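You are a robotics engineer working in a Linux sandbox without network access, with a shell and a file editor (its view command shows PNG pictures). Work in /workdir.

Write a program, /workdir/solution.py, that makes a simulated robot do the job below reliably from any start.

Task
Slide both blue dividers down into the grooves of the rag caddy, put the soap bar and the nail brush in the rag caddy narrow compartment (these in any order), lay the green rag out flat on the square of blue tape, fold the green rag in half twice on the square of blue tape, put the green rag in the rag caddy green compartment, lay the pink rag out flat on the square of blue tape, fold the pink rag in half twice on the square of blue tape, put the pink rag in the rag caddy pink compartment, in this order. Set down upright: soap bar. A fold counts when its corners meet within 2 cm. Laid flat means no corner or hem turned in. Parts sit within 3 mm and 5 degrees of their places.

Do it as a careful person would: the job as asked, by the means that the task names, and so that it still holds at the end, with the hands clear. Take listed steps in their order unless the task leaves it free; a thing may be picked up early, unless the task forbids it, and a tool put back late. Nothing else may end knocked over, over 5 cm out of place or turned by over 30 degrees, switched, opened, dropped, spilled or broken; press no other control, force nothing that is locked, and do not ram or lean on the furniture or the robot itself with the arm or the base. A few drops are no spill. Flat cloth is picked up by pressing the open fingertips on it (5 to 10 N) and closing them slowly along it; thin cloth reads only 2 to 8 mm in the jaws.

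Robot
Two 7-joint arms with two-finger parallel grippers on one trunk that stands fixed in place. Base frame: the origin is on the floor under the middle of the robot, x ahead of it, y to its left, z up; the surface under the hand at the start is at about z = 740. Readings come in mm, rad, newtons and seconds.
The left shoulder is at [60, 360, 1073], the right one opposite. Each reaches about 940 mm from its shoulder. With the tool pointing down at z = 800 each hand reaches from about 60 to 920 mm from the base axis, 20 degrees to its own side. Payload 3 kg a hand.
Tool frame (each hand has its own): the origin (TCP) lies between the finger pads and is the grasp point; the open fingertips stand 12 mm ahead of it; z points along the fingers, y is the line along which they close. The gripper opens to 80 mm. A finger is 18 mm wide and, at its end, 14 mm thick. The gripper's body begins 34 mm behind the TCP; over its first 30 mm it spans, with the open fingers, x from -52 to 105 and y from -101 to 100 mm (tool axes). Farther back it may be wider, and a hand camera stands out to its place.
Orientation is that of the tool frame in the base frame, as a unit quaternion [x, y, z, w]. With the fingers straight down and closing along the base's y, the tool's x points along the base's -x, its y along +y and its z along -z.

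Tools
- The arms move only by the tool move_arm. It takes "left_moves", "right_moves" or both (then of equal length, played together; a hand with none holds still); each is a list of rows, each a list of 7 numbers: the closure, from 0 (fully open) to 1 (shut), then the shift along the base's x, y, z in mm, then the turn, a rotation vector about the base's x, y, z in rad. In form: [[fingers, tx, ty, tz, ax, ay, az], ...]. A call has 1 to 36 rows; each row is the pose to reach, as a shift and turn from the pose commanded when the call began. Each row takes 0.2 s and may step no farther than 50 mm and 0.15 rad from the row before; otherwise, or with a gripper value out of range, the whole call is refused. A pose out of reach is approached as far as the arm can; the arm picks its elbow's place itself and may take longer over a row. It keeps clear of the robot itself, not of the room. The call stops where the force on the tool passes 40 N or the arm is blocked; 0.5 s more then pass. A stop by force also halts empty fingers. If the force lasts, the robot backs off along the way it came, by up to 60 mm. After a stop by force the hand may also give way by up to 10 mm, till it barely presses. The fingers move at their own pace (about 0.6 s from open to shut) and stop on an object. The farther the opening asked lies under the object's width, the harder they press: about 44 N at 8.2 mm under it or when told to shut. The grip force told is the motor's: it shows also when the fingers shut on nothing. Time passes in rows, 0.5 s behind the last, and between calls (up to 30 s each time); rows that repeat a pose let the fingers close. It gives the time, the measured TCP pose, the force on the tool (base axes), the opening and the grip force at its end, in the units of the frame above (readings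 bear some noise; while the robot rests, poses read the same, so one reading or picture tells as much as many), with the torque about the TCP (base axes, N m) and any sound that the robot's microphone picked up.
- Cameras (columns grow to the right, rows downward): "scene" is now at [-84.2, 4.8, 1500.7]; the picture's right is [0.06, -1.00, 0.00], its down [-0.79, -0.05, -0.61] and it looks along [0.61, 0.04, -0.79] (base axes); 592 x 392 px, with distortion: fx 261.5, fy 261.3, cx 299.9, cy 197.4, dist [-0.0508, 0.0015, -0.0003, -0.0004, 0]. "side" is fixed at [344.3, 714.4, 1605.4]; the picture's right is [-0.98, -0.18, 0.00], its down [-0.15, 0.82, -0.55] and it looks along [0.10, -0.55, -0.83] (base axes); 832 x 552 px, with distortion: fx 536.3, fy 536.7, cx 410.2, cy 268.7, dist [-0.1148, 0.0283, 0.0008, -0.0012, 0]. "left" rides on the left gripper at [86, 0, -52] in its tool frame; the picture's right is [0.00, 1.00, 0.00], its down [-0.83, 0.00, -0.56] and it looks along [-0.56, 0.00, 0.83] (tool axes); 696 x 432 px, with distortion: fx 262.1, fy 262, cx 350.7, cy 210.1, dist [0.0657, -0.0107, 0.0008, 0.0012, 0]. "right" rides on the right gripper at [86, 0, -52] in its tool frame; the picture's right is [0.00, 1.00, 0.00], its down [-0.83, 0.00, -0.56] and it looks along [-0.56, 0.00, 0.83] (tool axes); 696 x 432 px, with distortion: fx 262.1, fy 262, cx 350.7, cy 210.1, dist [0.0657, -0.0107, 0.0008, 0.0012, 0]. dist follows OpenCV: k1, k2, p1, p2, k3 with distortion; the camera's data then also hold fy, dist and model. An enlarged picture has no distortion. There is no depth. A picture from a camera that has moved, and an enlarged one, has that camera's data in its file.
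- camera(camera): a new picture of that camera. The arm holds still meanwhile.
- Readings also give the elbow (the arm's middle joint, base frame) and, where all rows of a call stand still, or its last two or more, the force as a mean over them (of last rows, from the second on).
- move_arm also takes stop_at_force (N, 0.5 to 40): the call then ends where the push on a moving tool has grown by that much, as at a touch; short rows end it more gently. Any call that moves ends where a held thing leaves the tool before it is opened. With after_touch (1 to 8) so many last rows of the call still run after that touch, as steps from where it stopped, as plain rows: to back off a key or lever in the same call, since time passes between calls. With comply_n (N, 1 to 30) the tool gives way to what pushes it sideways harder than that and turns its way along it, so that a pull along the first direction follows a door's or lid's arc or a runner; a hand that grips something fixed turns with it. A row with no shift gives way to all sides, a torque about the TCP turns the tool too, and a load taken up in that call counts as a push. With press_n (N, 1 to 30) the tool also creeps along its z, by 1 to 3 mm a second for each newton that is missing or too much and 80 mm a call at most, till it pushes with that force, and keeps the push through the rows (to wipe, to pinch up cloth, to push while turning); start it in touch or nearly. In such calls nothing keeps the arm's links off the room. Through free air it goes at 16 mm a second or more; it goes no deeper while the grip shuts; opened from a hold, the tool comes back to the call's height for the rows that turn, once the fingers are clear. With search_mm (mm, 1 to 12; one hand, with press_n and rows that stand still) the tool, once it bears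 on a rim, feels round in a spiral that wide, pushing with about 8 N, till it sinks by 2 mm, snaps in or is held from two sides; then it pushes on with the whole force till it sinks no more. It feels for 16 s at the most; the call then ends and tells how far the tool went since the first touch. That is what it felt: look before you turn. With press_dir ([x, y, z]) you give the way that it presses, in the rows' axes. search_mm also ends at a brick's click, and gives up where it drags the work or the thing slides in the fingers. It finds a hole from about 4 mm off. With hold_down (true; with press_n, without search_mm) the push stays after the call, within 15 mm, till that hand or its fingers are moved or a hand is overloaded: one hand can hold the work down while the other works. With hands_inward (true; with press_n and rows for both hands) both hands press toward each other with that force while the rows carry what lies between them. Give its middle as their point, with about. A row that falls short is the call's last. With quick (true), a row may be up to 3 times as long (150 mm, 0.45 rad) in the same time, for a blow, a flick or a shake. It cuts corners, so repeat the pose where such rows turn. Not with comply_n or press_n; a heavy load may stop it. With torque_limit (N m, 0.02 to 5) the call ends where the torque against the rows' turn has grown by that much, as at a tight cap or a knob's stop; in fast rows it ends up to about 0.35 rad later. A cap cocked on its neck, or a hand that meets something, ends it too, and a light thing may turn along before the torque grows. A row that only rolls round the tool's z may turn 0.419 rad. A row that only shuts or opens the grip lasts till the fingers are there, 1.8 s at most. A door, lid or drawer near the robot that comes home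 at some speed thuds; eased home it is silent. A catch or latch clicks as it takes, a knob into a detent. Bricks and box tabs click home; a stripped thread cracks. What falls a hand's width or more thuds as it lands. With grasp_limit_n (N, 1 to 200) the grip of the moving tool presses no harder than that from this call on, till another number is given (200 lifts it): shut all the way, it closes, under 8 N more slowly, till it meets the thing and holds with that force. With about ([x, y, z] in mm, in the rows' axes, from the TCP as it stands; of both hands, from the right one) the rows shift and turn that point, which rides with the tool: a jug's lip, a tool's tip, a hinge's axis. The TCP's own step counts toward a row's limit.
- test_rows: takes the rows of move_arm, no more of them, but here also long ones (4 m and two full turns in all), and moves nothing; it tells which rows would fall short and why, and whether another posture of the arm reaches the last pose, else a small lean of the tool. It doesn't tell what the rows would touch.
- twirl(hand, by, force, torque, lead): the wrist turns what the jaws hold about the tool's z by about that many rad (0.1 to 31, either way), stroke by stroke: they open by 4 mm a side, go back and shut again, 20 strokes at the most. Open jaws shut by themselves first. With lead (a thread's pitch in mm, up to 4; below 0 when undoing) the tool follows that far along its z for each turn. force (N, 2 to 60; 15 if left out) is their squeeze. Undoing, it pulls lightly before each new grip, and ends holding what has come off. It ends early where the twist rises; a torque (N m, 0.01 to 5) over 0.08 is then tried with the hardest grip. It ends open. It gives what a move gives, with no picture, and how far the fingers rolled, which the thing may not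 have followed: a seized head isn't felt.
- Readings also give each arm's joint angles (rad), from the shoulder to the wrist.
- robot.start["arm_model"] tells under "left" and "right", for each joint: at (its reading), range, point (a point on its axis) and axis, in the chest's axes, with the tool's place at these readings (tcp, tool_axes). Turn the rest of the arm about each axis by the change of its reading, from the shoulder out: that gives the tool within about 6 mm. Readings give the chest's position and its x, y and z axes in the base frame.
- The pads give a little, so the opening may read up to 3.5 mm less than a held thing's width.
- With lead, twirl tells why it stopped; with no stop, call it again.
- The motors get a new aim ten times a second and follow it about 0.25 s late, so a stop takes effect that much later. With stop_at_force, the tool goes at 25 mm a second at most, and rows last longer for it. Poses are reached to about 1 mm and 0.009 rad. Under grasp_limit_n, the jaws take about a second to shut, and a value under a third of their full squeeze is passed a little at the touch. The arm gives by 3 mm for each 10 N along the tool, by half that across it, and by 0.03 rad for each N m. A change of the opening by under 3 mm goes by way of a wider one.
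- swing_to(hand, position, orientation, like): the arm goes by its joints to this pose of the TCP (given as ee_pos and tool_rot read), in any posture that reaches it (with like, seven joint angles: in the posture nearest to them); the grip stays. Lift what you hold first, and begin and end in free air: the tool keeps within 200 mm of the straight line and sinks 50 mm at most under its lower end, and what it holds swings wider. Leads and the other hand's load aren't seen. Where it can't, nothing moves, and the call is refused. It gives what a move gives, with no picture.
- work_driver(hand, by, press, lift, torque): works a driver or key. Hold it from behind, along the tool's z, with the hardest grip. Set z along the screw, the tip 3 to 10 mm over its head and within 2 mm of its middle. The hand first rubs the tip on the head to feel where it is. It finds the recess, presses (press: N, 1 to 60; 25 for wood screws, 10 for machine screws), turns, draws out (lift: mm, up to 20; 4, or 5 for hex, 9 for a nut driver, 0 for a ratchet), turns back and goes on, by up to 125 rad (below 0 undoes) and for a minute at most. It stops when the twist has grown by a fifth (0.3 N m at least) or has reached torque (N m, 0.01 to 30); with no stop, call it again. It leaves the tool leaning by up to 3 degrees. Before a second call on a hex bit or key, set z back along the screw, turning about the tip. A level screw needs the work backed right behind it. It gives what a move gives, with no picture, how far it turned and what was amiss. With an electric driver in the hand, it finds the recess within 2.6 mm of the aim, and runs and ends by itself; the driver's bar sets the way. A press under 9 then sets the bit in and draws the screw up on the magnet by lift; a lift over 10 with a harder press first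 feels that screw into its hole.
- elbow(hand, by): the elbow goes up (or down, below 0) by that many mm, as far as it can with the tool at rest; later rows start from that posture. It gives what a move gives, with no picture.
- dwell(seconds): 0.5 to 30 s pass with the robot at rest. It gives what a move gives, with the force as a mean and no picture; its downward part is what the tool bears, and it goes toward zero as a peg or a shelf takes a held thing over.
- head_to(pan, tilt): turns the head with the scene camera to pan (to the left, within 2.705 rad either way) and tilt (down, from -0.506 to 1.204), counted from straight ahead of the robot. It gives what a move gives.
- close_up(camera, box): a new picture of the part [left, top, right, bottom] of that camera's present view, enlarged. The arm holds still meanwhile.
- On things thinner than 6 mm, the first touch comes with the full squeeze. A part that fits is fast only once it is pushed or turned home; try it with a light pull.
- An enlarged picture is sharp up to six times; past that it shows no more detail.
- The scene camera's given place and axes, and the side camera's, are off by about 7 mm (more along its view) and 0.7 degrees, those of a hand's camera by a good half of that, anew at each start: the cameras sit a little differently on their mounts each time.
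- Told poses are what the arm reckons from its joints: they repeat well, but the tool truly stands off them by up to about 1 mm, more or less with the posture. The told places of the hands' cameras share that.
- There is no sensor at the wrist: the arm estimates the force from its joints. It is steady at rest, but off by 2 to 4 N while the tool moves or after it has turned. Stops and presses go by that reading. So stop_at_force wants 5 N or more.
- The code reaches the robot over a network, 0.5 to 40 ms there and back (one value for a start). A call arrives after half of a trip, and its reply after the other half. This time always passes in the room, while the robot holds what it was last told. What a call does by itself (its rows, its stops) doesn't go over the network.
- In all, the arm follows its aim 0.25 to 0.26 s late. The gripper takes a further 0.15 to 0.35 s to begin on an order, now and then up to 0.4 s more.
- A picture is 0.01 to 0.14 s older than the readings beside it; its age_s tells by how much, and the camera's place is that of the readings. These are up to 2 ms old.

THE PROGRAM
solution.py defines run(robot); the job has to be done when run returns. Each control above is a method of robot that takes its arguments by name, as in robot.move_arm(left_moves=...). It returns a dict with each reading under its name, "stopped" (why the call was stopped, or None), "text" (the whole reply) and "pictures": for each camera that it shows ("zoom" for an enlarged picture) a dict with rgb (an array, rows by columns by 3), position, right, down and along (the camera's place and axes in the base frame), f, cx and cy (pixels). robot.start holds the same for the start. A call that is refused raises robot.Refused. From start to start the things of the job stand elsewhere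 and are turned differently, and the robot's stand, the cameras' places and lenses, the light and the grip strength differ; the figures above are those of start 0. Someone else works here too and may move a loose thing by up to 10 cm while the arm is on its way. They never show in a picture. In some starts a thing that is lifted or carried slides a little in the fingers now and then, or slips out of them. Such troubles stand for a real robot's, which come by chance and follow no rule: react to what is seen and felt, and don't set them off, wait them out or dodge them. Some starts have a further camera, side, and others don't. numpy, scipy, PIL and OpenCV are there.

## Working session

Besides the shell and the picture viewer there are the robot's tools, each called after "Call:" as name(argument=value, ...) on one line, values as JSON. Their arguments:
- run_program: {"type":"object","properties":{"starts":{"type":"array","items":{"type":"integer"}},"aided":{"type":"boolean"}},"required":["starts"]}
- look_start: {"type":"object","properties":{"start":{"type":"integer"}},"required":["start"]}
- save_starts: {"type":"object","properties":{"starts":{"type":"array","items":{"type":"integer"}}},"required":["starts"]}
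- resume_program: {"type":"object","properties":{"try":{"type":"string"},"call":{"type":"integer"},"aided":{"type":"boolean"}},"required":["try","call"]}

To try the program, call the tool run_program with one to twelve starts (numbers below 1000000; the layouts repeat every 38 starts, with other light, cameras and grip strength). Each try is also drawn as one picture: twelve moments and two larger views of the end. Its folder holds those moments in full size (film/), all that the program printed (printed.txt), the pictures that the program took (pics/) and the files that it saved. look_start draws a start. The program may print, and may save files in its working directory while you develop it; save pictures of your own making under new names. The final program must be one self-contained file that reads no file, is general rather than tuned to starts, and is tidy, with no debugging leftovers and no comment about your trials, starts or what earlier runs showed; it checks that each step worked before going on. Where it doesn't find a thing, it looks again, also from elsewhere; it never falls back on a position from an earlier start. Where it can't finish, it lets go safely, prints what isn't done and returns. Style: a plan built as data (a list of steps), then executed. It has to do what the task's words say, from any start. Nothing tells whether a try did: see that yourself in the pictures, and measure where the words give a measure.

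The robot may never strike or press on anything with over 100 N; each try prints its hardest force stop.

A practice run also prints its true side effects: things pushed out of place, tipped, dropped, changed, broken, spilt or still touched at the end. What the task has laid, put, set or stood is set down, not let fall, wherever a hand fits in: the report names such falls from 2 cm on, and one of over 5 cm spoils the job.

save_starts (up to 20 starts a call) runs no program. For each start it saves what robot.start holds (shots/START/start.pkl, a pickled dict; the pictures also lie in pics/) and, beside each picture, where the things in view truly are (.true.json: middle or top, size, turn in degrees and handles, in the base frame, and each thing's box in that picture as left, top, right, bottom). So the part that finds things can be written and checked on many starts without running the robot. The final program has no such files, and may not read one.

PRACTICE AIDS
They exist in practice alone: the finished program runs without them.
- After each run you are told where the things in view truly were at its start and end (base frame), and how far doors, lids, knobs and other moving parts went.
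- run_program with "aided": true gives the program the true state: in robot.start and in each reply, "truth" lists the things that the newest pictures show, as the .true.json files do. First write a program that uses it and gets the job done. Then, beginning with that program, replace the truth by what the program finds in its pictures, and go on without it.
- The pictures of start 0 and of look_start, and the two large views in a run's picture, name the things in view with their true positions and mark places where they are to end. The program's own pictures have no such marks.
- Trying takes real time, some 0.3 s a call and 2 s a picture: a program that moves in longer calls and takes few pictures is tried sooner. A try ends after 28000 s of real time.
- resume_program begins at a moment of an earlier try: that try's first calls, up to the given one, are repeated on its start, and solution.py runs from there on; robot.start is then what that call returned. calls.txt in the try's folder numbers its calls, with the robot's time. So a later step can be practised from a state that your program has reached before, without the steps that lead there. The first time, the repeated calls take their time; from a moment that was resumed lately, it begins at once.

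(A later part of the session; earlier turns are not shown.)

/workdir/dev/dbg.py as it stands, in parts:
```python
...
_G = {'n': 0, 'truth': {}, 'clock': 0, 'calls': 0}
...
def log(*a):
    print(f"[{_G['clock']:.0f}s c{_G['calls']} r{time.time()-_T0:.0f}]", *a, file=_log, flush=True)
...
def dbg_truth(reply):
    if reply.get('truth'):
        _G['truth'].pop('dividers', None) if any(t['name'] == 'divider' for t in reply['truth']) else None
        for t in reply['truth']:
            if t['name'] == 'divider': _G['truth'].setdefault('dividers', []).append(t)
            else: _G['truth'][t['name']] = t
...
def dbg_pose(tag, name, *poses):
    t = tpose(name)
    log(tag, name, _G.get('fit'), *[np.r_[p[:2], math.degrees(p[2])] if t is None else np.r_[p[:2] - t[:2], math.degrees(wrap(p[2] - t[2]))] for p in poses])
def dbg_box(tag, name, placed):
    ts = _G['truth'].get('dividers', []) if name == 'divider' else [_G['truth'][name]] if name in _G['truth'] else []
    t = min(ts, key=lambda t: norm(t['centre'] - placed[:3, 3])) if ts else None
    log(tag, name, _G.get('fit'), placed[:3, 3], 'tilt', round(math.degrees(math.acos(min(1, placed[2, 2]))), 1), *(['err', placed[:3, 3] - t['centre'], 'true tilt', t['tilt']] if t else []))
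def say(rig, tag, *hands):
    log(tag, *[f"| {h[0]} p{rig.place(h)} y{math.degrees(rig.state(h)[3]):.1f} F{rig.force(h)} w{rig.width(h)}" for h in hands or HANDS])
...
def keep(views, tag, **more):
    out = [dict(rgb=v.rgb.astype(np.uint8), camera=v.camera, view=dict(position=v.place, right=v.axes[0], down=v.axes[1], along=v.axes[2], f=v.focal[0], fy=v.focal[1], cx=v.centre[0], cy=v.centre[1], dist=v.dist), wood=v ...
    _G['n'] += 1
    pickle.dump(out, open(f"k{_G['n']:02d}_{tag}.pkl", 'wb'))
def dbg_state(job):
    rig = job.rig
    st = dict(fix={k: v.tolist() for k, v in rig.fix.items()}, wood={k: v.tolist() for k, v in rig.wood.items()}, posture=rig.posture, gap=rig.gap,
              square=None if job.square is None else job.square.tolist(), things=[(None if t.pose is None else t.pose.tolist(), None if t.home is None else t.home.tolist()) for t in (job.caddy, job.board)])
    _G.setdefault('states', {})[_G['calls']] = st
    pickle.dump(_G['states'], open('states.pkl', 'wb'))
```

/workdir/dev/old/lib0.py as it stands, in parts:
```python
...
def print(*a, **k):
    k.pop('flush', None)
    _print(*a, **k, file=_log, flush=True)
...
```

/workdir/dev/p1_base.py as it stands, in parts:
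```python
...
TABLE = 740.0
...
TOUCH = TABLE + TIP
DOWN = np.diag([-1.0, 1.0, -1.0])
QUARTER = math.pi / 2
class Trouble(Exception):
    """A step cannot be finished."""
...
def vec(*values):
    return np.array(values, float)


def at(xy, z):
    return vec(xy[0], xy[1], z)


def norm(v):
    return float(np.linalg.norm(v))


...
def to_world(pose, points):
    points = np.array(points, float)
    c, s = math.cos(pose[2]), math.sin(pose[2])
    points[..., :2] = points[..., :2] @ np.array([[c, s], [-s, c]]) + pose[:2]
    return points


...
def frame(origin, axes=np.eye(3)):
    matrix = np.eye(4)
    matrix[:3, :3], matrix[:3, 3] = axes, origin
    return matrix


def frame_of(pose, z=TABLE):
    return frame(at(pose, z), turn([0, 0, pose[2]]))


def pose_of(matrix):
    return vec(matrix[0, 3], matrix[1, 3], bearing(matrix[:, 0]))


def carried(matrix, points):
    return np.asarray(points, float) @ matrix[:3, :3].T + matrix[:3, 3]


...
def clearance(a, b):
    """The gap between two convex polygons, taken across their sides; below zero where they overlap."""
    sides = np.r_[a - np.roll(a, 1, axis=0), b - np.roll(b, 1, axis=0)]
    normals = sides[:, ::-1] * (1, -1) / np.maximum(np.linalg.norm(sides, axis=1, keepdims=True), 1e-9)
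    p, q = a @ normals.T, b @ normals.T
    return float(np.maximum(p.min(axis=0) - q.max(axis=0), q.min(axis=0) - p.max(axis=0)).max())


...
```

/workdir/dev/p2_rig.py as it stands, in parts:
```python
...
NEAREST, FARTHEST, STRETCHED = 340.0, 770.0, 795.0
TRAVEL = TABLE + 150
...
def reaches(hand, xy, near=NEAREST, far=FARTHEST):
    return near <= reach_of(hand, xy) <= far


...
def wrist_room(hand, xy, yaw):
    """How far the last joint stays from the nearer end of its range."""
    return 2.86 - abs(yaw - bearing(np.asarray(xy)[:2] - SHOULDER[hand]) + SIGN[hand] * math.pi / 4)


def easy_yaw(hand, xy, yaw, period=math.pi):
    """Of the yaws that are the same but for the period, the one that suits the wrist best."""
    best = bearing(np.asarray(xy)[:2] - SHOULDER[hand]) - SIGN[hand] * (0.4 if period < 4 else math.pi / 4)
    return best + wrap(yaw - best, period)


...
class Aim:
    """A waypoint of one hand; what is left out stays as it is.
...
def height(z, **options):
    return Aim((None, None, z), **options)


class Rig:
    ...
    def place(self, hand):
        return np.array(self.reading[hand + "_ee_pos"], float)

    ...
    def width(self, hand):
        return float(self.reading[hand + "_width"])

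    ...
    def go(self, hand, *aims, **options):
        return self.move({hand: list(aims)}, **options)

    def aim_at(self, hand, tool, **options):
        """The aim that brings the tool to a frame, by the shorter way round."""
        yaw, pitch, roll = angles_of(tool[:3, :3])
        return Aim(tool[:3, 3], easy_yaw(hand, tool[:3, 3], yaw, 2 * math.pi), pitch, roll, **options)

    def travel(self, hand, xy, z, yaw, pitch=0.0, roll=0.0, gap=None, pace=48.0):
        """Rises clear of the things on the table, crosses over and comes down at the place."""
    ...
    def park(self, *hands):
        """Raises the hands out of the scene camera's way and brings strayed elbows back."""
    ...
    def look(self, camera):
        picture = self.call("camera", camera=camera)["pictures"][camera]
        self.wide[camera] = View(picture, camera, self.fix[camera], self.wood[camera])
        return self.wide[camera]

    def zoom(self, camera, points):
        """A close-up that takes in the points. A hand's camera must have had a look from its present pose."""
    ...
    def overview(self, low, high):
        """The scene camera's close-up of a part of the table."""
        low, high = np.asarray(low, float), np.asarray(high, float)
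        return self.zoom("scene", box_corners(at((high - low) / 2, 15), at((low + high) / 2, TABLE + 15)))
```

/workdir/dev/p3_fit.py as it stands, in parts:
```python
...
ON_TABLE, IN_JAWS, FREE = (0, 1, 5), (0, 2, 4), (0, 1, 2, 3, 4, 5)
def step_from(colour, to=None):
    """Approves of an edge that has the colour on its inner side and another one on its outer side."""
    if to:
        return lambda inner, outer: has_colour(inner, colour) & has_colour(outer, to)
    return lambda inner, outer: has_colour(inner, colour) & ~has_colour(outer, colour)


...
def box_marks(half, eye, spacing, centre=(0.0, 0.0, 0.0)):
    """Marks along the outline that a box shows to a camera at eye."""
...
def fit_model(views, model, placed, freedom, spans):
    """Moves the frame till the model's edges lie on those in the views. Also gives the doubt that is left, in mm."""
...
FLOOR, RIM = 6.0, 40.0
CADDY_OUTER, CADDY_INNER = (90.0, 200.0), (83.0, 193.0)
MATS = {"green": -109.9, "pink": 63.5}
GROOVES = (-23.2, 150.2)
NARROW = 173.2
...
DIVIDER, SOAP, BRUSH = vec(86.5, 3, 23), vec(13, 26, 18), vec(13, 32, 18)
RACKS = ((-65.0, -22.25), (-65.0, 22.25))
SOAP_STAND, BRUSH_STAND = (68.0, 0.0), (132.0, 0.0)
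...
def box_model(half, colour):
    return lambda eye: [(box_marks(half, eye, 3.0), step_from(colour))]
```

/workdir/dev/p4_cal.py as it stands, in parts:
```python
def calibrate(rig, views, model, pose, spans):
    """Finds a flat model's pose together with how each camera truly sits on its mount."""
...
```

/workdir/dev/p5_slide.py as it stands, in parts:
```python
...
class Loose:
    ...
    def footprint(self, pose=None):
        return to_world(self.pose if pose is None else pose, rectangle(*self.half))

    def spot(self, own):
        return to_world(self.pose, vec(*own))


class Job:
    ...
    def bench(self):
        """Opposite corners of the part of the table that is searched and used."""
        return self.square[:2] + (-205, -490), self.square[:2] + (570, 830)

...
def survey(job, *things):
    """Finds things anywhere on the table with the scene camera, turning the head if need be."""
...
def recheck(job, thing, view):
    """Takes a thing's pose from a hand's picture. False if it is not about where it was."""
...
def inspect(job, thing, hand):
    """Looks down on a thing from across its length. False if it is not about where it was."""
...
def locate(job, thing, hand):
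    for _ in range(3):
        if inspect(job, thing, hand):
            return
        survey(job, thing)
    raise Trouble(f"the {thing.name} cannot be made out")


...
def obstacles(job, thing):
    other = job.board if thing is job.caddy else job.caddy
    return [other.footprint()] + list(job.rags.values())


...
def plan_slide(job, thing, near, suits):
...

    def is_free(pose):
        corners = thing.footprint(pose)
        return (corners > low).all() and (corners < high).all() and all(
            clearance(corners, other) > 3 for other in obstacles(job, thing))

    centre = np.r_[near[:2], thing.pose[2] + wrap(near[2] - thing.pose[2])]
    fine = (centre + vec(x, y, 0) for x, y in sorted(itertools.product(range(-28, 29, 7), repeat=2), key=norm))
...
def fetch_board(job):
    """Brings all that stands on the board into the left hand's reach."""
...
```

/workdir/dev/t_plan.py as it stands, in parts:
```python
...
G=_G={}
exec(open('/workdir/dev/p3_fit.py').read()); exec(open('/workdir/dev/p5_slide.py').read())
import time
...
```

View /tmp/m.png

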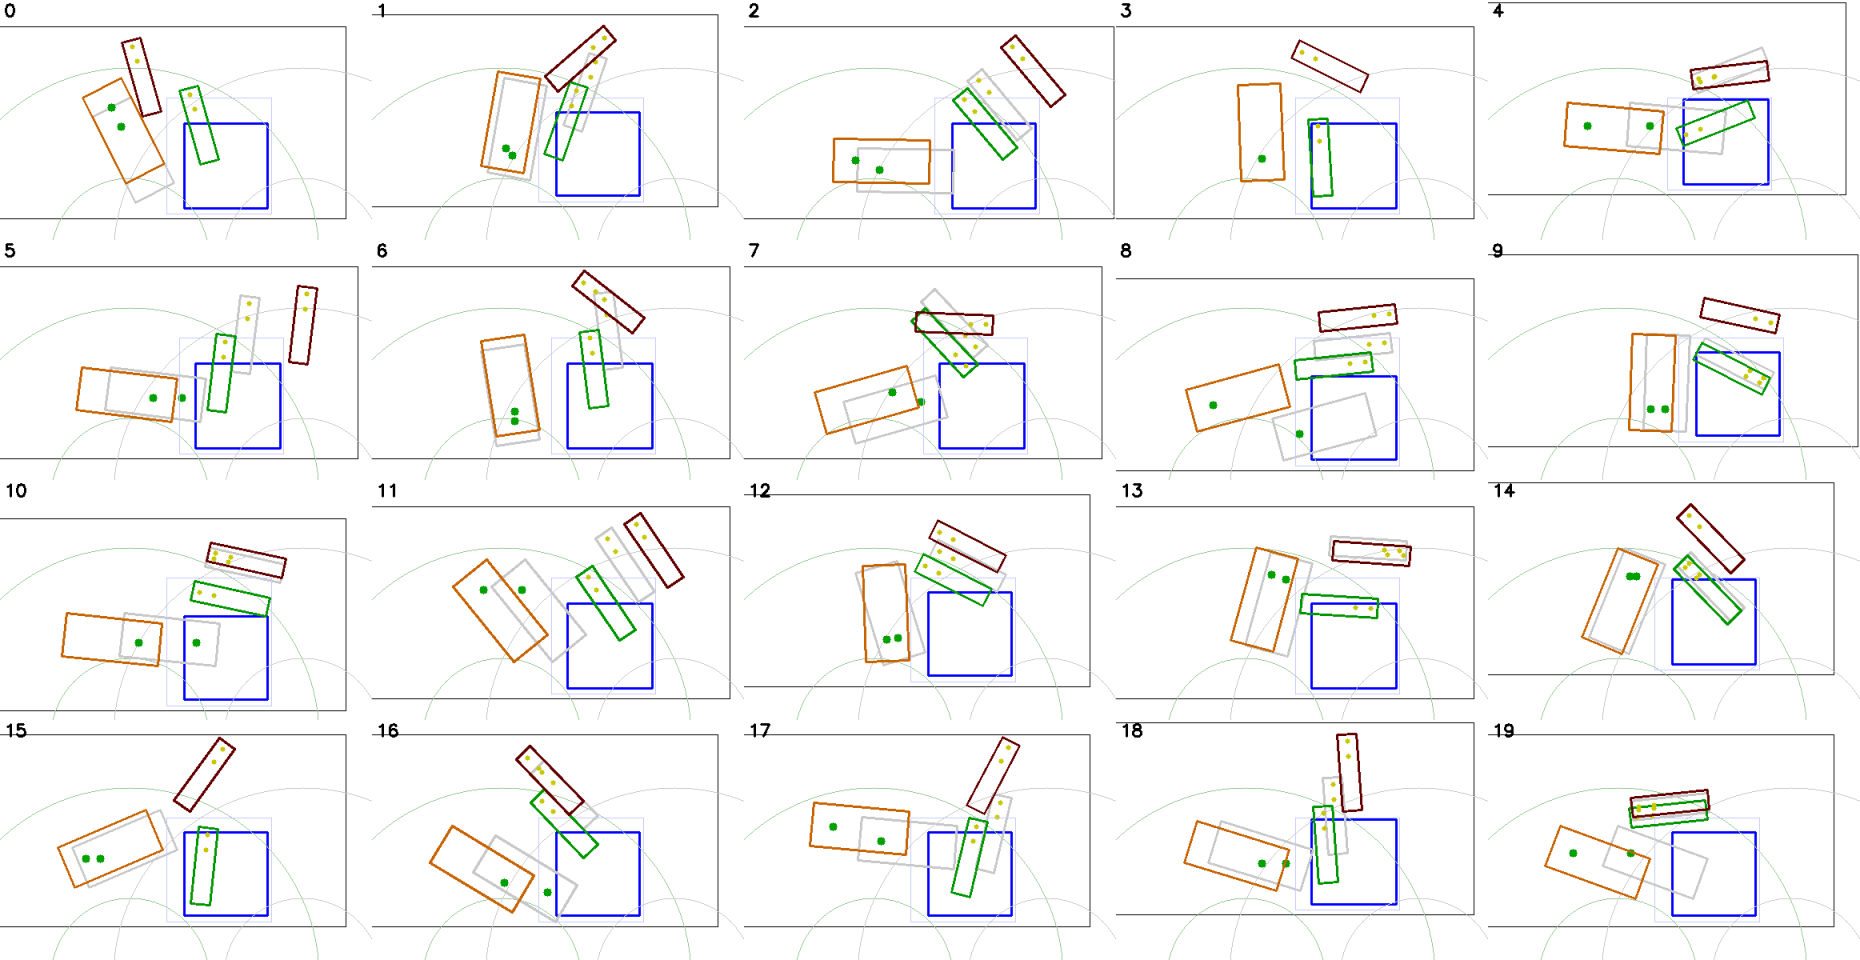

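```bash
cd /workdir/dev; python3 - <<'E'
s=open('p5_slide.py').read()
s=s.replace("self.square[:2] + (570, 830)","self.square[:2] + (545, 830)")
s=s.replace("""    def is_free(pose):
        corners = thing.footprint(pose)
        return (corners > low).all() and (corners < high).all() and all(
            clearance(corners, other) > 3 for other in obstacles(job, thing))
""","""    def is_free(pose):
        corners = thing.footprint(pose)
        room = 3.0 if thing.home is not None and norm(pose[:2] - thing.home[:2]) < 35 else 18.0
        return (corners > low).all() and (corners < high).all() and all(
            clearance(corners, other) > room for other in obstacles(job, thing))
""")
open('p5_slide.py','w').write(s)
E
cat > p6_parts.py <<'E'


# ---------------------------------------------------------------- the dividers, the soap and the brush


class Part:
    """A box-shaped part. The jaws close along its own y, above its middle by lift."""

    def __init__(self, name, half, colour, stand, lift, gap):
        self.name, self.half, self.colour, self.stand, self.lift, self.gap = name, half, colour, stand, lift, gap
        self.model = box_model(half, colour)
        self.on_board = True

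    def standing(self, pose, own, yaw=0.0):
        return frame_of(np.r_[to_world(pose, vec(*own)), pose[2] + yaw], TABLE + FLOOR + self.half[2])

    def in_jaws(self, rig):
        return abs(rig.width("left") - 2 * self.half[1] + 1) < 4


class Dropped(Exception):
    """A part has left the jaws."""


def learn_caddy(job):
    """Measures the caddy from both sides, which also shows how the left camera sits."""
    rig, caddy = job.rig, job.caddy
    rig.park("right")
    for _ in range(3):
        locate(job, caddy, "left")
        views = []
        for groove, turned in ((GROOVES[0], False), (GROOVES[0], True), (MATS["pink"] + 40, True), (GROOVES[1], False)):
            xy = caddy.spot((0, groove))
            yaw = easy_yaw("left", xy, caddy.pose[2])
            if turned:
                yaw = max(yaw + vec(-math.pi, -2.4, math.pi, 2.4), key=lambda a: min(wrist_room("left", xy, a), 0.3))
            rig.go("left", Aim(at(xy, TABLE + 120), yaw, 0, 0, 80), rest=1)
            views.append(rig.look("left"))
        pose = calibrate(rig, views, caddy_model, caddy.pose, (5.0, 2.0))
        if pose is not None:
            caddy.pose = pose
            dbg_pose('learnt', caddy.name, pose)  #D
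            return
    raise Trouble("the caddy cannot be measured")


def grip_part(rig, part, placed):
    """Takes an upright part from above. Gives its frame as seen from the tool, or None if it is not caught."""
    xy = placed[:2, 3]
    yaw = easy_yaw("left", xy, pose_of(placed)[2])
    rig.travel("left", xy, placed[2, 3] + part.half[2] + 20, yaw, gap=part.gap)
    blocked = rig.go("left", Aim(at(xy, placed[2, 3] + part.lift), yaw, pace=10), stop_at_force=10)
    if not blocked:
        rig.go("left", Aim(gap=0))
        say(rig, 'grip ' + part.name, 'left')  #D
        if part.in_jaws(rig):
            return frame((0, 0, rig.place("left")[2] - placed[2, 3]), DOWN)
    rig.go("left", Aim(gap=part.gap))
    rig.go("left", height(TRAVEL))
    return None


def take_from_board(job, part):
    rig = job.rig
    for _ in range(3):
        locate(job, job.board, "left")
        if not reaches("left", job.board.spot(part.stand), NEAREST - 20, STRETCHED):
            fetch_board(job)
            continue
        placed = part.standing(job.board.pose, part.stand)
        if part.colour:
            rig.travel("left", placed[:2, 3], TABLE + 120, easy_yaw("left", placed[:2, 3], job.board.pose[2]))
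            placed, doubt = fit_model([rig.look("left")], part.model, placed, ON_TABLE, (8, 3, 1.5))
            dbg_box(f'on board doubt {doubt:.2f}', part.name, placed)  #D
            if doubt > 3:
                continue
        held = grip_part(rig, part, placed)
        if held is not None:
            part.on_board = False
            return held
    part.on_board = False
    raise Dropped


def bring(rig, part, held, goal, above, **options):
    """Moves the held part to above its goal. Returns why the move stopped, or None."""
    tool = goal @ np.linalg.inv(held)
    tool[2, 3] += above
    stopped = rig.go("left", rig.aim_at("left", tool, pace=options.pop("pace", 40.0)), **options)
    if not part.in_jaws(rig):
        raise Dropped
    return stopped


def lift_part(rig, part):
    rig.go("left", height(rig.place("left")[2] + 18, pace=9), height(TABLE + 112, pace=30))
    if not part.in_jaws(rig):
        raise Dropped


def seat_of(job, part, own, yaw=0.0):
    """The part's frame in the caddy, turned end for end if that suits the wrist better."""
    pose = job.caddy.pose
    return part.standing(pose, own, easy_yaw("left", to_world(pose, vec(*own)), pose[2] + yaw) - pose[2])


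def refresh(job, part, held):
    """Looks past the held part at the caddy, and at how a divider now sits in the jaws."""
    rig = job.rig
    view = rig.look("left")
    if not recheck(job, job.caddy, view):
        survey(job, job.caddy)
        return None
    if part.half is not DIVIDER:
        return held
    tool = rig.tool("left")
    close = rig.zoom("left", carried(tool @ held, [[-20, 0, 23], [96, 0, 23]]))
    placed, doubt = fit_model([view, close], part.model, tool @ held, IN_JAWS, (16, 6, 2, 1))
    dbg_box(f'in jaws doubt {doubt:.2f} {(np.linalg.inv(tool) @ placed)[:3, 3]}', part.name, placed); keep([view, close], 'jaws', tool=tool, held=held)  #D
    return np.linalg.inv(tool) @ placed


def insert_divider(job, part, held, groove):
    """Lowers the held divider into its grooves, feeling round for them where it bears on the rim."""
    rig = job.rig
    lift_part(rig, part)
    for _ in range(3):
        bring(rig, part, held, seat_of(job, part, (0, groove)), 72, rest=1)
        seen = refresh(job, part, held)
        if seen is not None:
            held = seen
            break
    for miss in ((0, 0), (0, 0), (0, 1), (0, -1), (1, 0), (-1, 0), (1, 1), (-1, -1), (1, -1), (-1, 1)):
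        bring(rig, part, held, seat_of(job, part, (0, groove)), 40, pace=20, rest=1)
        seen = refresh(job, part, held)
        if seen is None:
            return False
        held = seen
        goal = seat_of(job, part, vec(0, groove) + miss)
        for _ in range(2):
            bring(rig, part, held, goal, 37, rest=1)
        if not bring(rig, part, held, goal, 27, pace=1.5, stop_at_force=8):
            bring(rig, part, held, goal, -1.5, pace=4, stop_at_force=14)
        short = (rig.tool("left") @ held)[2, 3] - goal[2, 3]
        say(rig, f'inserted short {short:.1f}', 'left')  #D
        if short < 20:
            return True
    return False


def let_go(rig, gap):
    rig.go("left", Aim(gap=gap))
    rig.go("left", height(TABLE + 75, pace=20), height(TABLE + 125), rest=1)


def divider_misfit(job, part, groove):
    """How far the divider's higher end stands above its seat; None if it is not in the grooves."""
    rig = job.rig
    goal = seat_of(job, part, (0, groove))
    aside = job.caddy.spot((0, groove - 70))
    rig.travel("left", aside, TABLE + 135, pose_of(goal)[2], gap=80)
    view = rig.look("left")
    if not recheck(job, job.caddy, view):
        locate(job, job.caddy, "left")
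        return divider_misfit(job, part, groove)
    goal = seat_of(job, part, (0, groove))

    def top_edges(eye):
        marks = box_marks(part.half, eye, 3.0)
        return [(marks[marks[:, 0, 2] > part.half[2] - 1], step_from("blue"))]

    placed, doubt = fit_model([view], top_edges, goal, (2, 4), (14, 4, 2))
    dbg_box(f'seated doubt {doubt:.2f}', part.name, placed); keep([view], 'seated', goal=goal)  #D
    if doubt > 3:
        return None
    return float(carried(np.linalg.inv(goal) @ placed, [[-86, 0, 0], [86, 0, 0]])[:, 2].max())


def press_divider(job, groove):
    rig = job.rig
    for x in (0, -50, 50):
        xy = job.caddy.spot((x, groove))
        rig.travel("left", xy, TABLE + 95, easy_yaw("left", xy, job.caddy.pose[2] + QUARTER), gap=0)
        rig.go("left", height(TOUCH + FLOOR + 2 * DIVIDER[2] - 3, pace=4), stop_at_force=12)
        rig.go("left", height(TABLE + 95))


def fit_divider(job, rack, groove):
    part = Part("divider", DIVIDER, "blue", rack, 10.0, 26.0)
    for _ in range(5):
        try:
            held = take_from_board(job, part) if part.on_board else recover(job, part)
            inserted = insert_divider(job, part, held, groove)
        except Dropped:
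            job.rig.go("left", Aim(gap=part.gap), height(TRAVEL))
            continue
        if not inserted:
            raise Trouble("a divider does not find its grooves")
        let_go(job.rig, part.gap)
        for _ in range(3):
            misfit = divider_misfit(job, part, groove)
            log('misfit', misfit)  #D
            if misfit is None:
                break
            if misfit < 1.8:
                return
            press_divider(job, groove)
    raise Trouble("a divider is not in its grooves")


def set_in_narrow(job, part, held, x):
    """Stands the held part in the narrow compartment."""
    rig = job.rig
    lift_part(rig, part)
    for miss in (0, 0, 4, -4, 0):
        bring(rig, part, held, seat_of(job, part, (x, NARROW), QUARTER), 62, rest=1)
        if refresh(job, part, held) is None:
            continue
        goal = seat_of(job, part, (x, NARROW + miss), QUARTER)
        bring(rig, part, held, goal, 58)
        bring(rig, part, held, goal, -1.0, pace=4, stop_at_force=7)
        short = (rig.tool("left") @ held)[2, 3] - goal[2, 3]
        say(rig, f'set short {short:.1f}', 'left')  #D
        if short < 14:
            let_go(rig, 2 * part.half[1] + 5)
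            return
    raise Trouble(f"the {part.name} does not go into the narrow compartment")


def push_to_end(job, part, x):
    """Pushes a part along the narrow compartment to its end, which leaves room for the fingers and the next part."""
    rig, caddy = job.rig, job.caddy
    behind = part.half[1] + 14
    start, end = caddy.spot((x + behind + 12, NARROW)), caddy.spot((2 - CADDY_INNER[0] + part.half[1] + behind, NARROW))
    rig.travel("left", start, TABLE + 75, easy_yaw("left", start, caddy.pose[2] + QUARTER), gap=0)
    if not rig.go("left", height(TABLE + 32, pace=10), stop_at_force=8):
        rig.go("left", Aim(at(end, TABLE + 32), pace=4), stop_at_force=8)
        rig.go("left", Aim(at((rig.place("left")[:2] * 3 + start) / 4, TABLE + 34)))
    rig.go("left", height(TABLE + 75, pace=20), height(TABLE + 125), rest=1)


def stand_in_caddy(job, name, half, colour, stand, x):
    part = Part(name, half, colour, stand, 8.0, 80.0)
    for _ in range(5):
        try:
            held = take_from_board(job, part) if part.on_board else recover(job, part)
            set_in_narrow(job, part, held, x)
        except Dropped:
            job.rig.go("left", Aim(gap=part.gap), height(TRAVEL))
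            continue
        if x < 0:
            push_to_end(job, part, x)
        job.rig.go("left", Aim(gap=80)); keep([job.rig.look('left')], 'narrow'); log('truth', _G['truth'].get(name))  #D
        return
    raise Trouble(f"the {name} is not in the narrow compartment")


def recover(job, part):
    job.rig.park()  #D
    views = [job.rig.overview(*job.bench())]  #D
    for thing in (job.caddy, job.board):  #D
        inspect(job, thing, 'left'); views.append(job.rig.wide['left'])  #D
    keep(views, 'lost'); log('LOST', part.name, _G['truth'].get(part.name) or _G['truth'].get('dividers'))  #D
    raise Trouble(f"the {part.name} is lost")
E
cat > p9_plan.py <<'E'


PLAN = [
    ("find the square of tape", find_square),
    ("find the caddy and the board", lambda job: survey(job, job.caddy, job.board)),
    ("slide the caddy clear of the square", place_caddy),
    ("bring the board within reach", fetch_board),
    ("measure the caddy", learn_caddy),
    ("slide the first divider into its grooves", lambda job: fit_divider(job, RACKS[0], GROOVES[0])),
    ("slide the second divider into its grooves", lambda job: fit_divider(job, RACKS[1], GROOVES[1])),
    ("put the nail brush in", lambda job: stand_in_caddy(job, "nail brush", BRUSH, None, BRUSH_STAND, -22.0)),
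    ("put the soap bar in", lambda job: stand_in_caddy(job, "soap bar", SOAP, "yellow", SOAP_STAND, 33.0)),
    ("slide the board clear of the square", clear_board),
    ("put the board and the caddy back", put_back),
]


def run(robot):
    dbg_truth(robot.start)  #D
    job = Job(robot)
    for title, step in PLAN:
        log('=====', title); dbg_state(job)  #D
        try:
            step(job)
        except Trouble as trouble:
            log('TROUBLE', trouble); print('TROUBLE', title, trouble)  #D
    job.rig.park()
    job.rig.look('scene'); log('done')  #D
E
cat > b.sh <<'E'
#!/bin/bash
cd /workdir/dev; python3 build.py p1_base.py dbg.py p2_rig.py p3_fit.py p4_cal.py p5_slide.py p6_parts.py $(ls p7_*.py p8_*.py 2>/dev/null) ${1:-p9_plan.py}
E
chmod +x b.sh; ./b.sh
```

```text
1285 lines
```

Call:
run_program(starts=[0,4,8,11], aided=true)

```text
start 0: the program crashed; ended at 18 s after 16 calls; force stops 0; side effects: none; picture: runs/029_start0/film.png
truly, at the start (base frame, mm): rag caddy middle [506.0, 347.0, 760.0], turned 117.0 degrees; divider middle [553.0, 33.0, 769.0], turned 16.0 degrees; divider middle [541.0, 76.0, 769.0], turned 16.0 degrees; soap bar middle [676.0, 90.0, 764.0], turned 106.0 degrees; rag caddy narrow compartment top [351.0, 269.0, 746.0], turned 117.0 degrees; nail brush middle [737.0, 107.0, 764.0], turned 106.0 degrees; green rag middle [355.0, -306.0, 757.0], its own corners [[285.0, -381.0, 741.0], [346.0, -305.0, 741.0], [380.0, -184.0, 741.0], [313.0, -342.0, 742.0]], 26% lying open; square of blue tape top [440.0, -40.0, 740.0], turned -90.0 degrees; rag caddy green compartment top [604.0, 395.0, 746.0], turned 117.0 degrees; pink rag middle [601.0, -301.0, 761.0], its own corners [[634.0, -337.0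, 746.0], [663.0, -238.0, 766.0], [635.0, -250.0, 762.0], [533.0, -394.0, 741.0]], 29% lying open; rag caddy pink compartment top [449.0, 318.0, 746.0], turned 117.0 degrees; divider board middle [610.0, 72.0, 750.0], turned 16.0 degrees
truly, at the end (base frame, mm): rag caddy middle [506.0, 347.0, 760.0], turned 117.0 degrees; divider middle [553.0, 33.0, 769.0], turned 16.0 degrees; divider middle [541.0, 76.0, 769.0], turned 16.0 degrees; soap bar middle [676.0, 90.0, 764.0], turned 106.0 degrees; rag caddy narrow compartment top [351.0, 269.0, 746.0], turned 117.0 degrees; nail brush middle [737.0, 107.0, 764.0], turned 106.0 degrees; green rag middle [355.0, -306.0, 757.0], its own corners [[285.0, -381.0, 741.0], [346.0, -305.0, 741.0], [380.0, -184.0, 741.0], [313.0, -342.0, 742.0]], 26% lying open; square of blue tape top [440.0, -40.0, 740.0], turned -90.0 degrees; rag caddy green compartment top [604.0, 395.0, 746.0], turned 117.0 degrees; pink rag middle [601.0, -301.0, 761.0], its own corners [[634.0, -337.0, 746.0], [663.0, -238.0, 766.0], [635.0, -250.0, 762.0], [533.0, -394.0, 741.0]], 29% lying open; rag caddy pink compartment top [449.0, 318.0, 746.0], turned 117.0 degrees; divider board middle [610.0, 72.0, 750.0], turned 16.0 degrees
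Traceback (most recent call last):
  File "solution.py", line 1281, in run
    step(job)
    ~~~~^^^^^
  File "solution.py", line 958, in place_caddy
    shift(job, job.caddy, lambda: job.caddy.pose, suits)
    ~~~~~^^^^^^^^^^^^^^^^^^^^^^^^^^^^^^^^^^^^^^^^^^^^^^^
  File "solution.py", line 945, in shift
    slide(job, thing, *leg)
    ~~~~~^^^^^^^^^^^^^^^^^^
  File "solution.py", line 916, in slide
    rig.travel(hand, above, above[2], yaw, **leaning, gap=gap)
    ~~~~~~~~~~^^^^^^^^^^^^^^^^^^^^^^^^^^^^^^^^^^^^^^^^^^^^^^^^
  File "solution.py", line 466, in travel
    aims += [Aim(at(xy, level), yaw, pitch, roll, gap, pace)] + [height(z, pace=pace)] * (level > z)
                                                                ~~~~~~~~~~~~~~~~~~~~~~~^~~~~~~~~~~~~
TypeError: can't multiply sequence by non-int of type 'numpy.bool'

start 4: the program crashed; ended at 19 s after 16 calls; force stops 0; side effects: none; picture: runs/029_start4/film.png
truly, at the start (base frame, mm): rag caddy middle [596.0, 117.0, 760.0], turned 175.0 degrees; divider middle [883.0, -159.0, 769.0], turned 112.0 degrees; divider middle [842.0, -175.0, 769.0], turned 112.0 degrees; soap bar middle [813.0, -43.0, 764.0], turned -158.0 degrees; rag caddy narrow compartment top [581.0, -56.0, 746.0], turned 175.0 degrees; nail brush middle [790.0, 16.0, 764.0], turned -158.0 degrees; green rag middle [478.0, -372.0, 758.0], its own corners [[406.0, -459.0, 741.0], [445.0, -388.0, 741.0], [485.0, -248.0, 741.0], [468.0, -427.0, 747.0]], 28% lying open; square of blue tape top [540.0, -90.0, 740.0], turned -90.0 degrees; rag caddy green compartment top [606.0, 226.0, 746.0], turned 175.0 degrees; pink rag middle [676.0, -397.0, 759.0], its own corners [[706.0, -436.0, 741.0], [707.0, -299.0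, 748.0], [643.0, -296.0, 741.0], [620.0, -527.0, 741.0]], 37% lying open; rag caddy pink compartment top [590.0, 53.0, 746.0], turned 175.0 degrees
truly, at the end (base frame, mm): rag caddy middle [596.0, 117.0, 760.0], turned 175.0 degrees; divider middle [883.0, -159.0, 769.0], turned 112.0 degrees; divider middle [842.0, -175.0, 769.0], turned 112.0 degrees; soap bar middle [813.0, -43.0, 764.0], turned -158.0 degrees; rag caddy narrow compartment top [581.0, -56.0, 746.0], turned 175.0 degrees; nail brush middle [790.0, 16.0, 764.0], turned -158.0 degrees; green rag middle [478.0, -372.0, 758.0], its own corners [[406.0, -459.0, 741.0], [445.0, -388.0, 741.0], [485.0, -248.0, 741.0], [468.0, -427.0, 747.0]], 28% lying open; square of blue tape top [540.0, -90.0, 740.0], turned -90.0 degrees; rag caddy green compartment top [606.0, 226.0, 746.0], turned 175.0 degrees; pink rag middle [676.0, -397.0, 759.0], its own corners [[706.0, -436.0, 741.0], [707.0, -299.0, 748.0], [643.0, -296.0, 741.0], [620.0, -527.0, 741.0]], 37% lying open; rag caddy pink compartment top [590.0, 53.0, 746.0], turned 175.0 degrees; divider board middle [838.0, -107.0, 750.0], turned 112.0 degrees
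Traceback (most recent call last):
  File "solution.py", line 1281, in run
    step(job)
    ~~~~^^^^^
  File "solution.py", line 958, in place_caddy
    shift(job, job.caddy, lambda: job.caddy.pose, suits)
    ~~~~~^^^^^^^^^^^^^^^^^^^^^^^^^^^^^^^^^^^^^^^^^^^^^^^
  File "solution.py", line 945, in shift
    slide(job, thing, *leg)
    ~~~~~^^^^^^^^^^^^^^^^^^
  File "solution.py", line 916, in slide
    rig.travel(hand, above, above[2], yaw, **leaning, gap=gap)
    ~~~~~~~~~~^^^^^^^^^^^^^^^^^^^^^^^^^^^^^^^^^^^^^^^^^^^^^^^^
  File "solution.py", line 466, in travel
    aims += [Aim(at(xy, level), yaw, pitch, roll, gap, pace)] + [height(z, pace=pace)] * (level > z)
                                                                ~~~~~~~~~~~~~~~~~~~~~~~^~~~~~~~~~~~~
TypeError: can't multiply sequence by non-int of type 'numpy.bool'

start 8: the program crashed; ended at 21 s after 16 calls; force stops 0; side effects: none; picture: runs/029_start8/film.png
truly, at the start (base frame, mm): rag caddy middle [353.0, 32.0, 760.0], turned -165.0 degrees; divider middle [660.0, -23.0, 769.0], turned -84.0 degrees; divider middle [704.0, -19.0, 769.0], turned -84.0 degrees; soap bar middle [695.0, -153.0, 764.0], turned 6.0 degrees; rag caddy narrow compartment top [396.0, -136.0, 746.0], turned -165.0 degrees; nail brush middle [701.0, -217.0, 764.0], turned 6.0 degrees; green rag middle [272.0, -387.0, 759.0], its own corners [[196.0, -436.0, 741.0], [257.0, -386.0, 741.0], [295.0, -272.0, 741.0], [273.0, -456.0, 771.0]], 24% lying open; square of blue tape top [390.0, -90.0, 740.0], turned -90.0 degrees; rag caddy green compartment top [325.0, 137.0, 746.0], turned -165.0 degrees; pink rag middle [471.0, -445.0, 757.0], its own corners [[495.0, -495.0, 741.0], [538.0, -373.0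, 744.0], [495.0, -395.0, 752.0], [404.0, -513.0, 742.0]], 32% lying open; rag caddy pink compartment top [369.0, -31.0, 746.0], turned -165.0 degrees; divider board middle [688.0, -86.0, 750.0], turned -84.0 degrees
truly, at the end (base frame, mm): rag caddy middle [353.0, 32.0, 760.0], turned -165.0 degrees; divider middle [660.0, -23.0, 769.0], turned -84.0 degrees; divider middle [704.0, -19.0, 769.0], turned -84.0 degrees; soap bar middle [695.0, -153.0, 764.0], turned 6.0 degrees; rag caddy narrow compartment top [396.0, -136.0, 746.0], turned -165.0 degrees; nail brush middle [701.0, -217.0, 764.0], turned 6.0 degrees; green rag middle [272.0, -387.0, 759.0], its own corners [[196.0, -436.0, 741.0], [257.0, -386.0, 741.0], [295.0, -272.0, 741.0], [273.0, -456.0, 771.0]], 24% lying open; square of blue tape top [390.0, -90.0, 740.0], turned -90.0 degrees; rag caddy green compartment top [325.0, 137.0, 746.0], turned -165.0 degrees; pink rag middle [471.0, -445.0, 757.0], its own corners [[495.0, -495.0, 741.0], [538.0, -373.0, 744.0], [495.0, -395.0, 752.0], [404.0, -513.0, 742.0]], 32% lying open; rag caddy pink compartment top [369.0, -31.0, 746.0], turned -165.0 degrees; divider board middle [688.0, -86.0, 750.0], turned -84.0 degrees
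Traceback (most recent call last):
  File "solution.py", line 1281, in run
    step(job)
    ~~~~^^^^^
  File "solution.py", line 958, in place_caddy
    shift(job, job.caddy, lambda: job.caddy.pose, suits)
    ~~~~~^^^^^^^^^^^^^^^^^^^^^^^^^^^^^^^^^^^^^^^^^^^^^^^
  File "solution.py", line 945, in shift
    slide(job, thing, *leg)
    ~~~~~^^^^^^^^^^^^^^^^^^
  File "solution.py", line 916, in slide
    rig.travel(hand, above, above[2], yaw, **leaning, gap=gap)
    ~~~~~~~~~~^^^^^^^^^^^^^^^^^^^^^^^^^^^^^^^^^^^^^^^^^^^^^^^^
  File "solution.py", line 466, in travel
    aims += [Aim(at(xy, level), yaw, pitch, roll, gap, pace)] + [height(z, pace=pace)] * (level > z)
                                                                ~~~~~~~~~~~~~~~~~~~~~~~^~~~~~~~~~~~~
TypeError: can't multiply sequence by non-int of type 'numpy.bool'

start 11: the program crashed; ended at 17 s after 16 calls; force stops 0; side effects: none; picture: runs/029_start11/film.png
truly, at the start (base frame, mm): rag caddy middle [587.0, 206.0, 760.0], turned 129.0 degrees; divider middle [735.0, -208.0, 769.0], turned 34.0 degrees; divider middle [711.0, -171.0, 769.0], turned 34.0 degrees; soap bar middle [833.0, -115.0, 764.0], turned 124.0 degrees; rag caddy narrow compartment top [452.0, 96.0, 746.0], turned 129.0 degrees; nail brush middle [886.0, -79.0, 764.0], turned 124.0 degrees; green rag middle [377.0, -422.0, 760.0], its own corners [[313.0, -510.0, 741.0], [361.0, -428.0, 741.0], [377.0, -298.0, 741.0], [371.0, -479.0, 769.0]], 26% lying open; square of blue tape top [440.0, -90.0, 740.0], turned -90.0 degrees; rag caddy green compartment top [671.0, 274.0, 746.0], turned 129.0 degrees; pink rag middle [549.0, -456.0, 757.0], its own corners [[563.0, -496.0, 741.0], [595.0, -386.0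, 741.0], [582.0, -393.0, 741.0], [485.0, -528.0, 741.0]], 33% lying open; rag caddy pink compartment top [537.0, 165.0, 746.0], turned 129.0 degrees; divider board middle [777.0, -153.0, 750.0], turned 34.0 degrees
truly, at the end (base frame, mm): rag caddy middle [587.0, 206.0, 760.0], turned 129.0 degrees; divider middle [735.0, -208.0, 769.0], turned 34.0 degrees; divider middle [711.0, -171.0, 769.0], turned 34.0 degrees; soap bar middle [833.0, -115.0, 764.0], turned 124.0 degrees; rag caddy narrow compartment top [452.0, 96.0, 746.0], turned 129.0 degrees; nail brush middle [886.0, -79.0, 764.0], turned 124.0 degrees; green rag middle [377.0, -422.0, 760.0], its own corners [[313.0, -510.0, 741.0], [361.0, -428.0, 741.0], [377.0, -298.0, 741.0], [371.0, -479.0, 769.0]], 26% lying open; square of blue tape top [440.0, -90.0, 740.0], turned -90.0 degrees; rag caddy green compartment top [671.0, 274.0, 746.0], turned 129.0 degrees; pink rag middle [549.0, -456.0, 757.0], its own corners [[563.0, -496.0, 741.0], [595.0, -386.0, 741.0], [582.0, -393.0, 741.0], [485.0, -528.0, 741.0]], 33% lying open; rag caddy pink compartment top [537.0, 165.0, 746.0], turned 129.0 degrees
Traceback (most recent call last):
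  File "solution.py", line 1281, in run
    step(job)
    ~~~~^^^^^
  File "solution.py", line 958, in place_caddy
    shift(job, job.caddy, lambda: job.caddy.pose, suits)
    ~~~~~^^^^^^^^^^^^^^^^^^^^^^^^^^^^^^^^^^^^^^^^^^^^^^^
  File "solution.py", line 945, in shift
    slide(job, thing, *leg)
    ~~~~~^^^^^^^^^^^^^^^^^^
  File "solution.py", line 916, in slide
    rig.travel(hand, above, above[2], yaw, **leaning, gap=gap)
    ~~~~~~~~~~^^^^^^^^^^^^^^^^^^^^^^^^^^^^^^^^^^^^^^^^^^^^^^^^
  File "solution.py", line 466, in travel
    aims += [Aim(at(xy, level), yaw, pitch, roll, gap, pace)] + [height(z, pace=pace)] * (level > z)
                                                                ~~~~~~~~~~~~~~~~~~~~~~~^~~~~~~~~~~~~
TypeError: can't multiply sequence by non-int of type 'numpy.bool'
```

```bash
cd /workdir; cut -c1-200 runs/029_start4/log.txt
```

```text
[0s c0 r0] ===== find the square of tape
[14s c11 r14] calib [540.4 -89.5] 0.08 n [231, 243, 277, 273, 248, 214, 239] med 0.123 ('left', [-0.15, 0.11, 0.37], [-2.7, -3.5, -4.3]) ('right', [0.06, -0.34, -0.04], [3.1, 4.3, 2.8]) ('scene', [0.6
[14s c11 r14] ===== find the caddy and the board
[14s c13 r17] survey score 0.81 doubt 0.73 rag caddy (206, 209, 0.11) [ 2.9 -0.7 -0.1] [-5.6 -1.5  1. ]
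[14s c14 r19] survey score 0.78 doubt 0.83 divider board (126, 132, 0.33) [ 0.6  0.8 -0.5] [-7.6  2.5  8. ]
[14s c14 r19] ===== slide the caddy clear of the square
[14s c14 r20] plan rag caddy [598.9 116.3   3.1] (array([598.9, 376.3,   3.1]), ('left', ((86.5, 20), 1.5707963267948966, 39.0, 38, 7), np.float64(-1.6591331678930439)))
[18s c16 r22] recheck doubt 0.73 rag caddy (229, 229, 0.22) [ 3.3 -0.5 -0. ]
```

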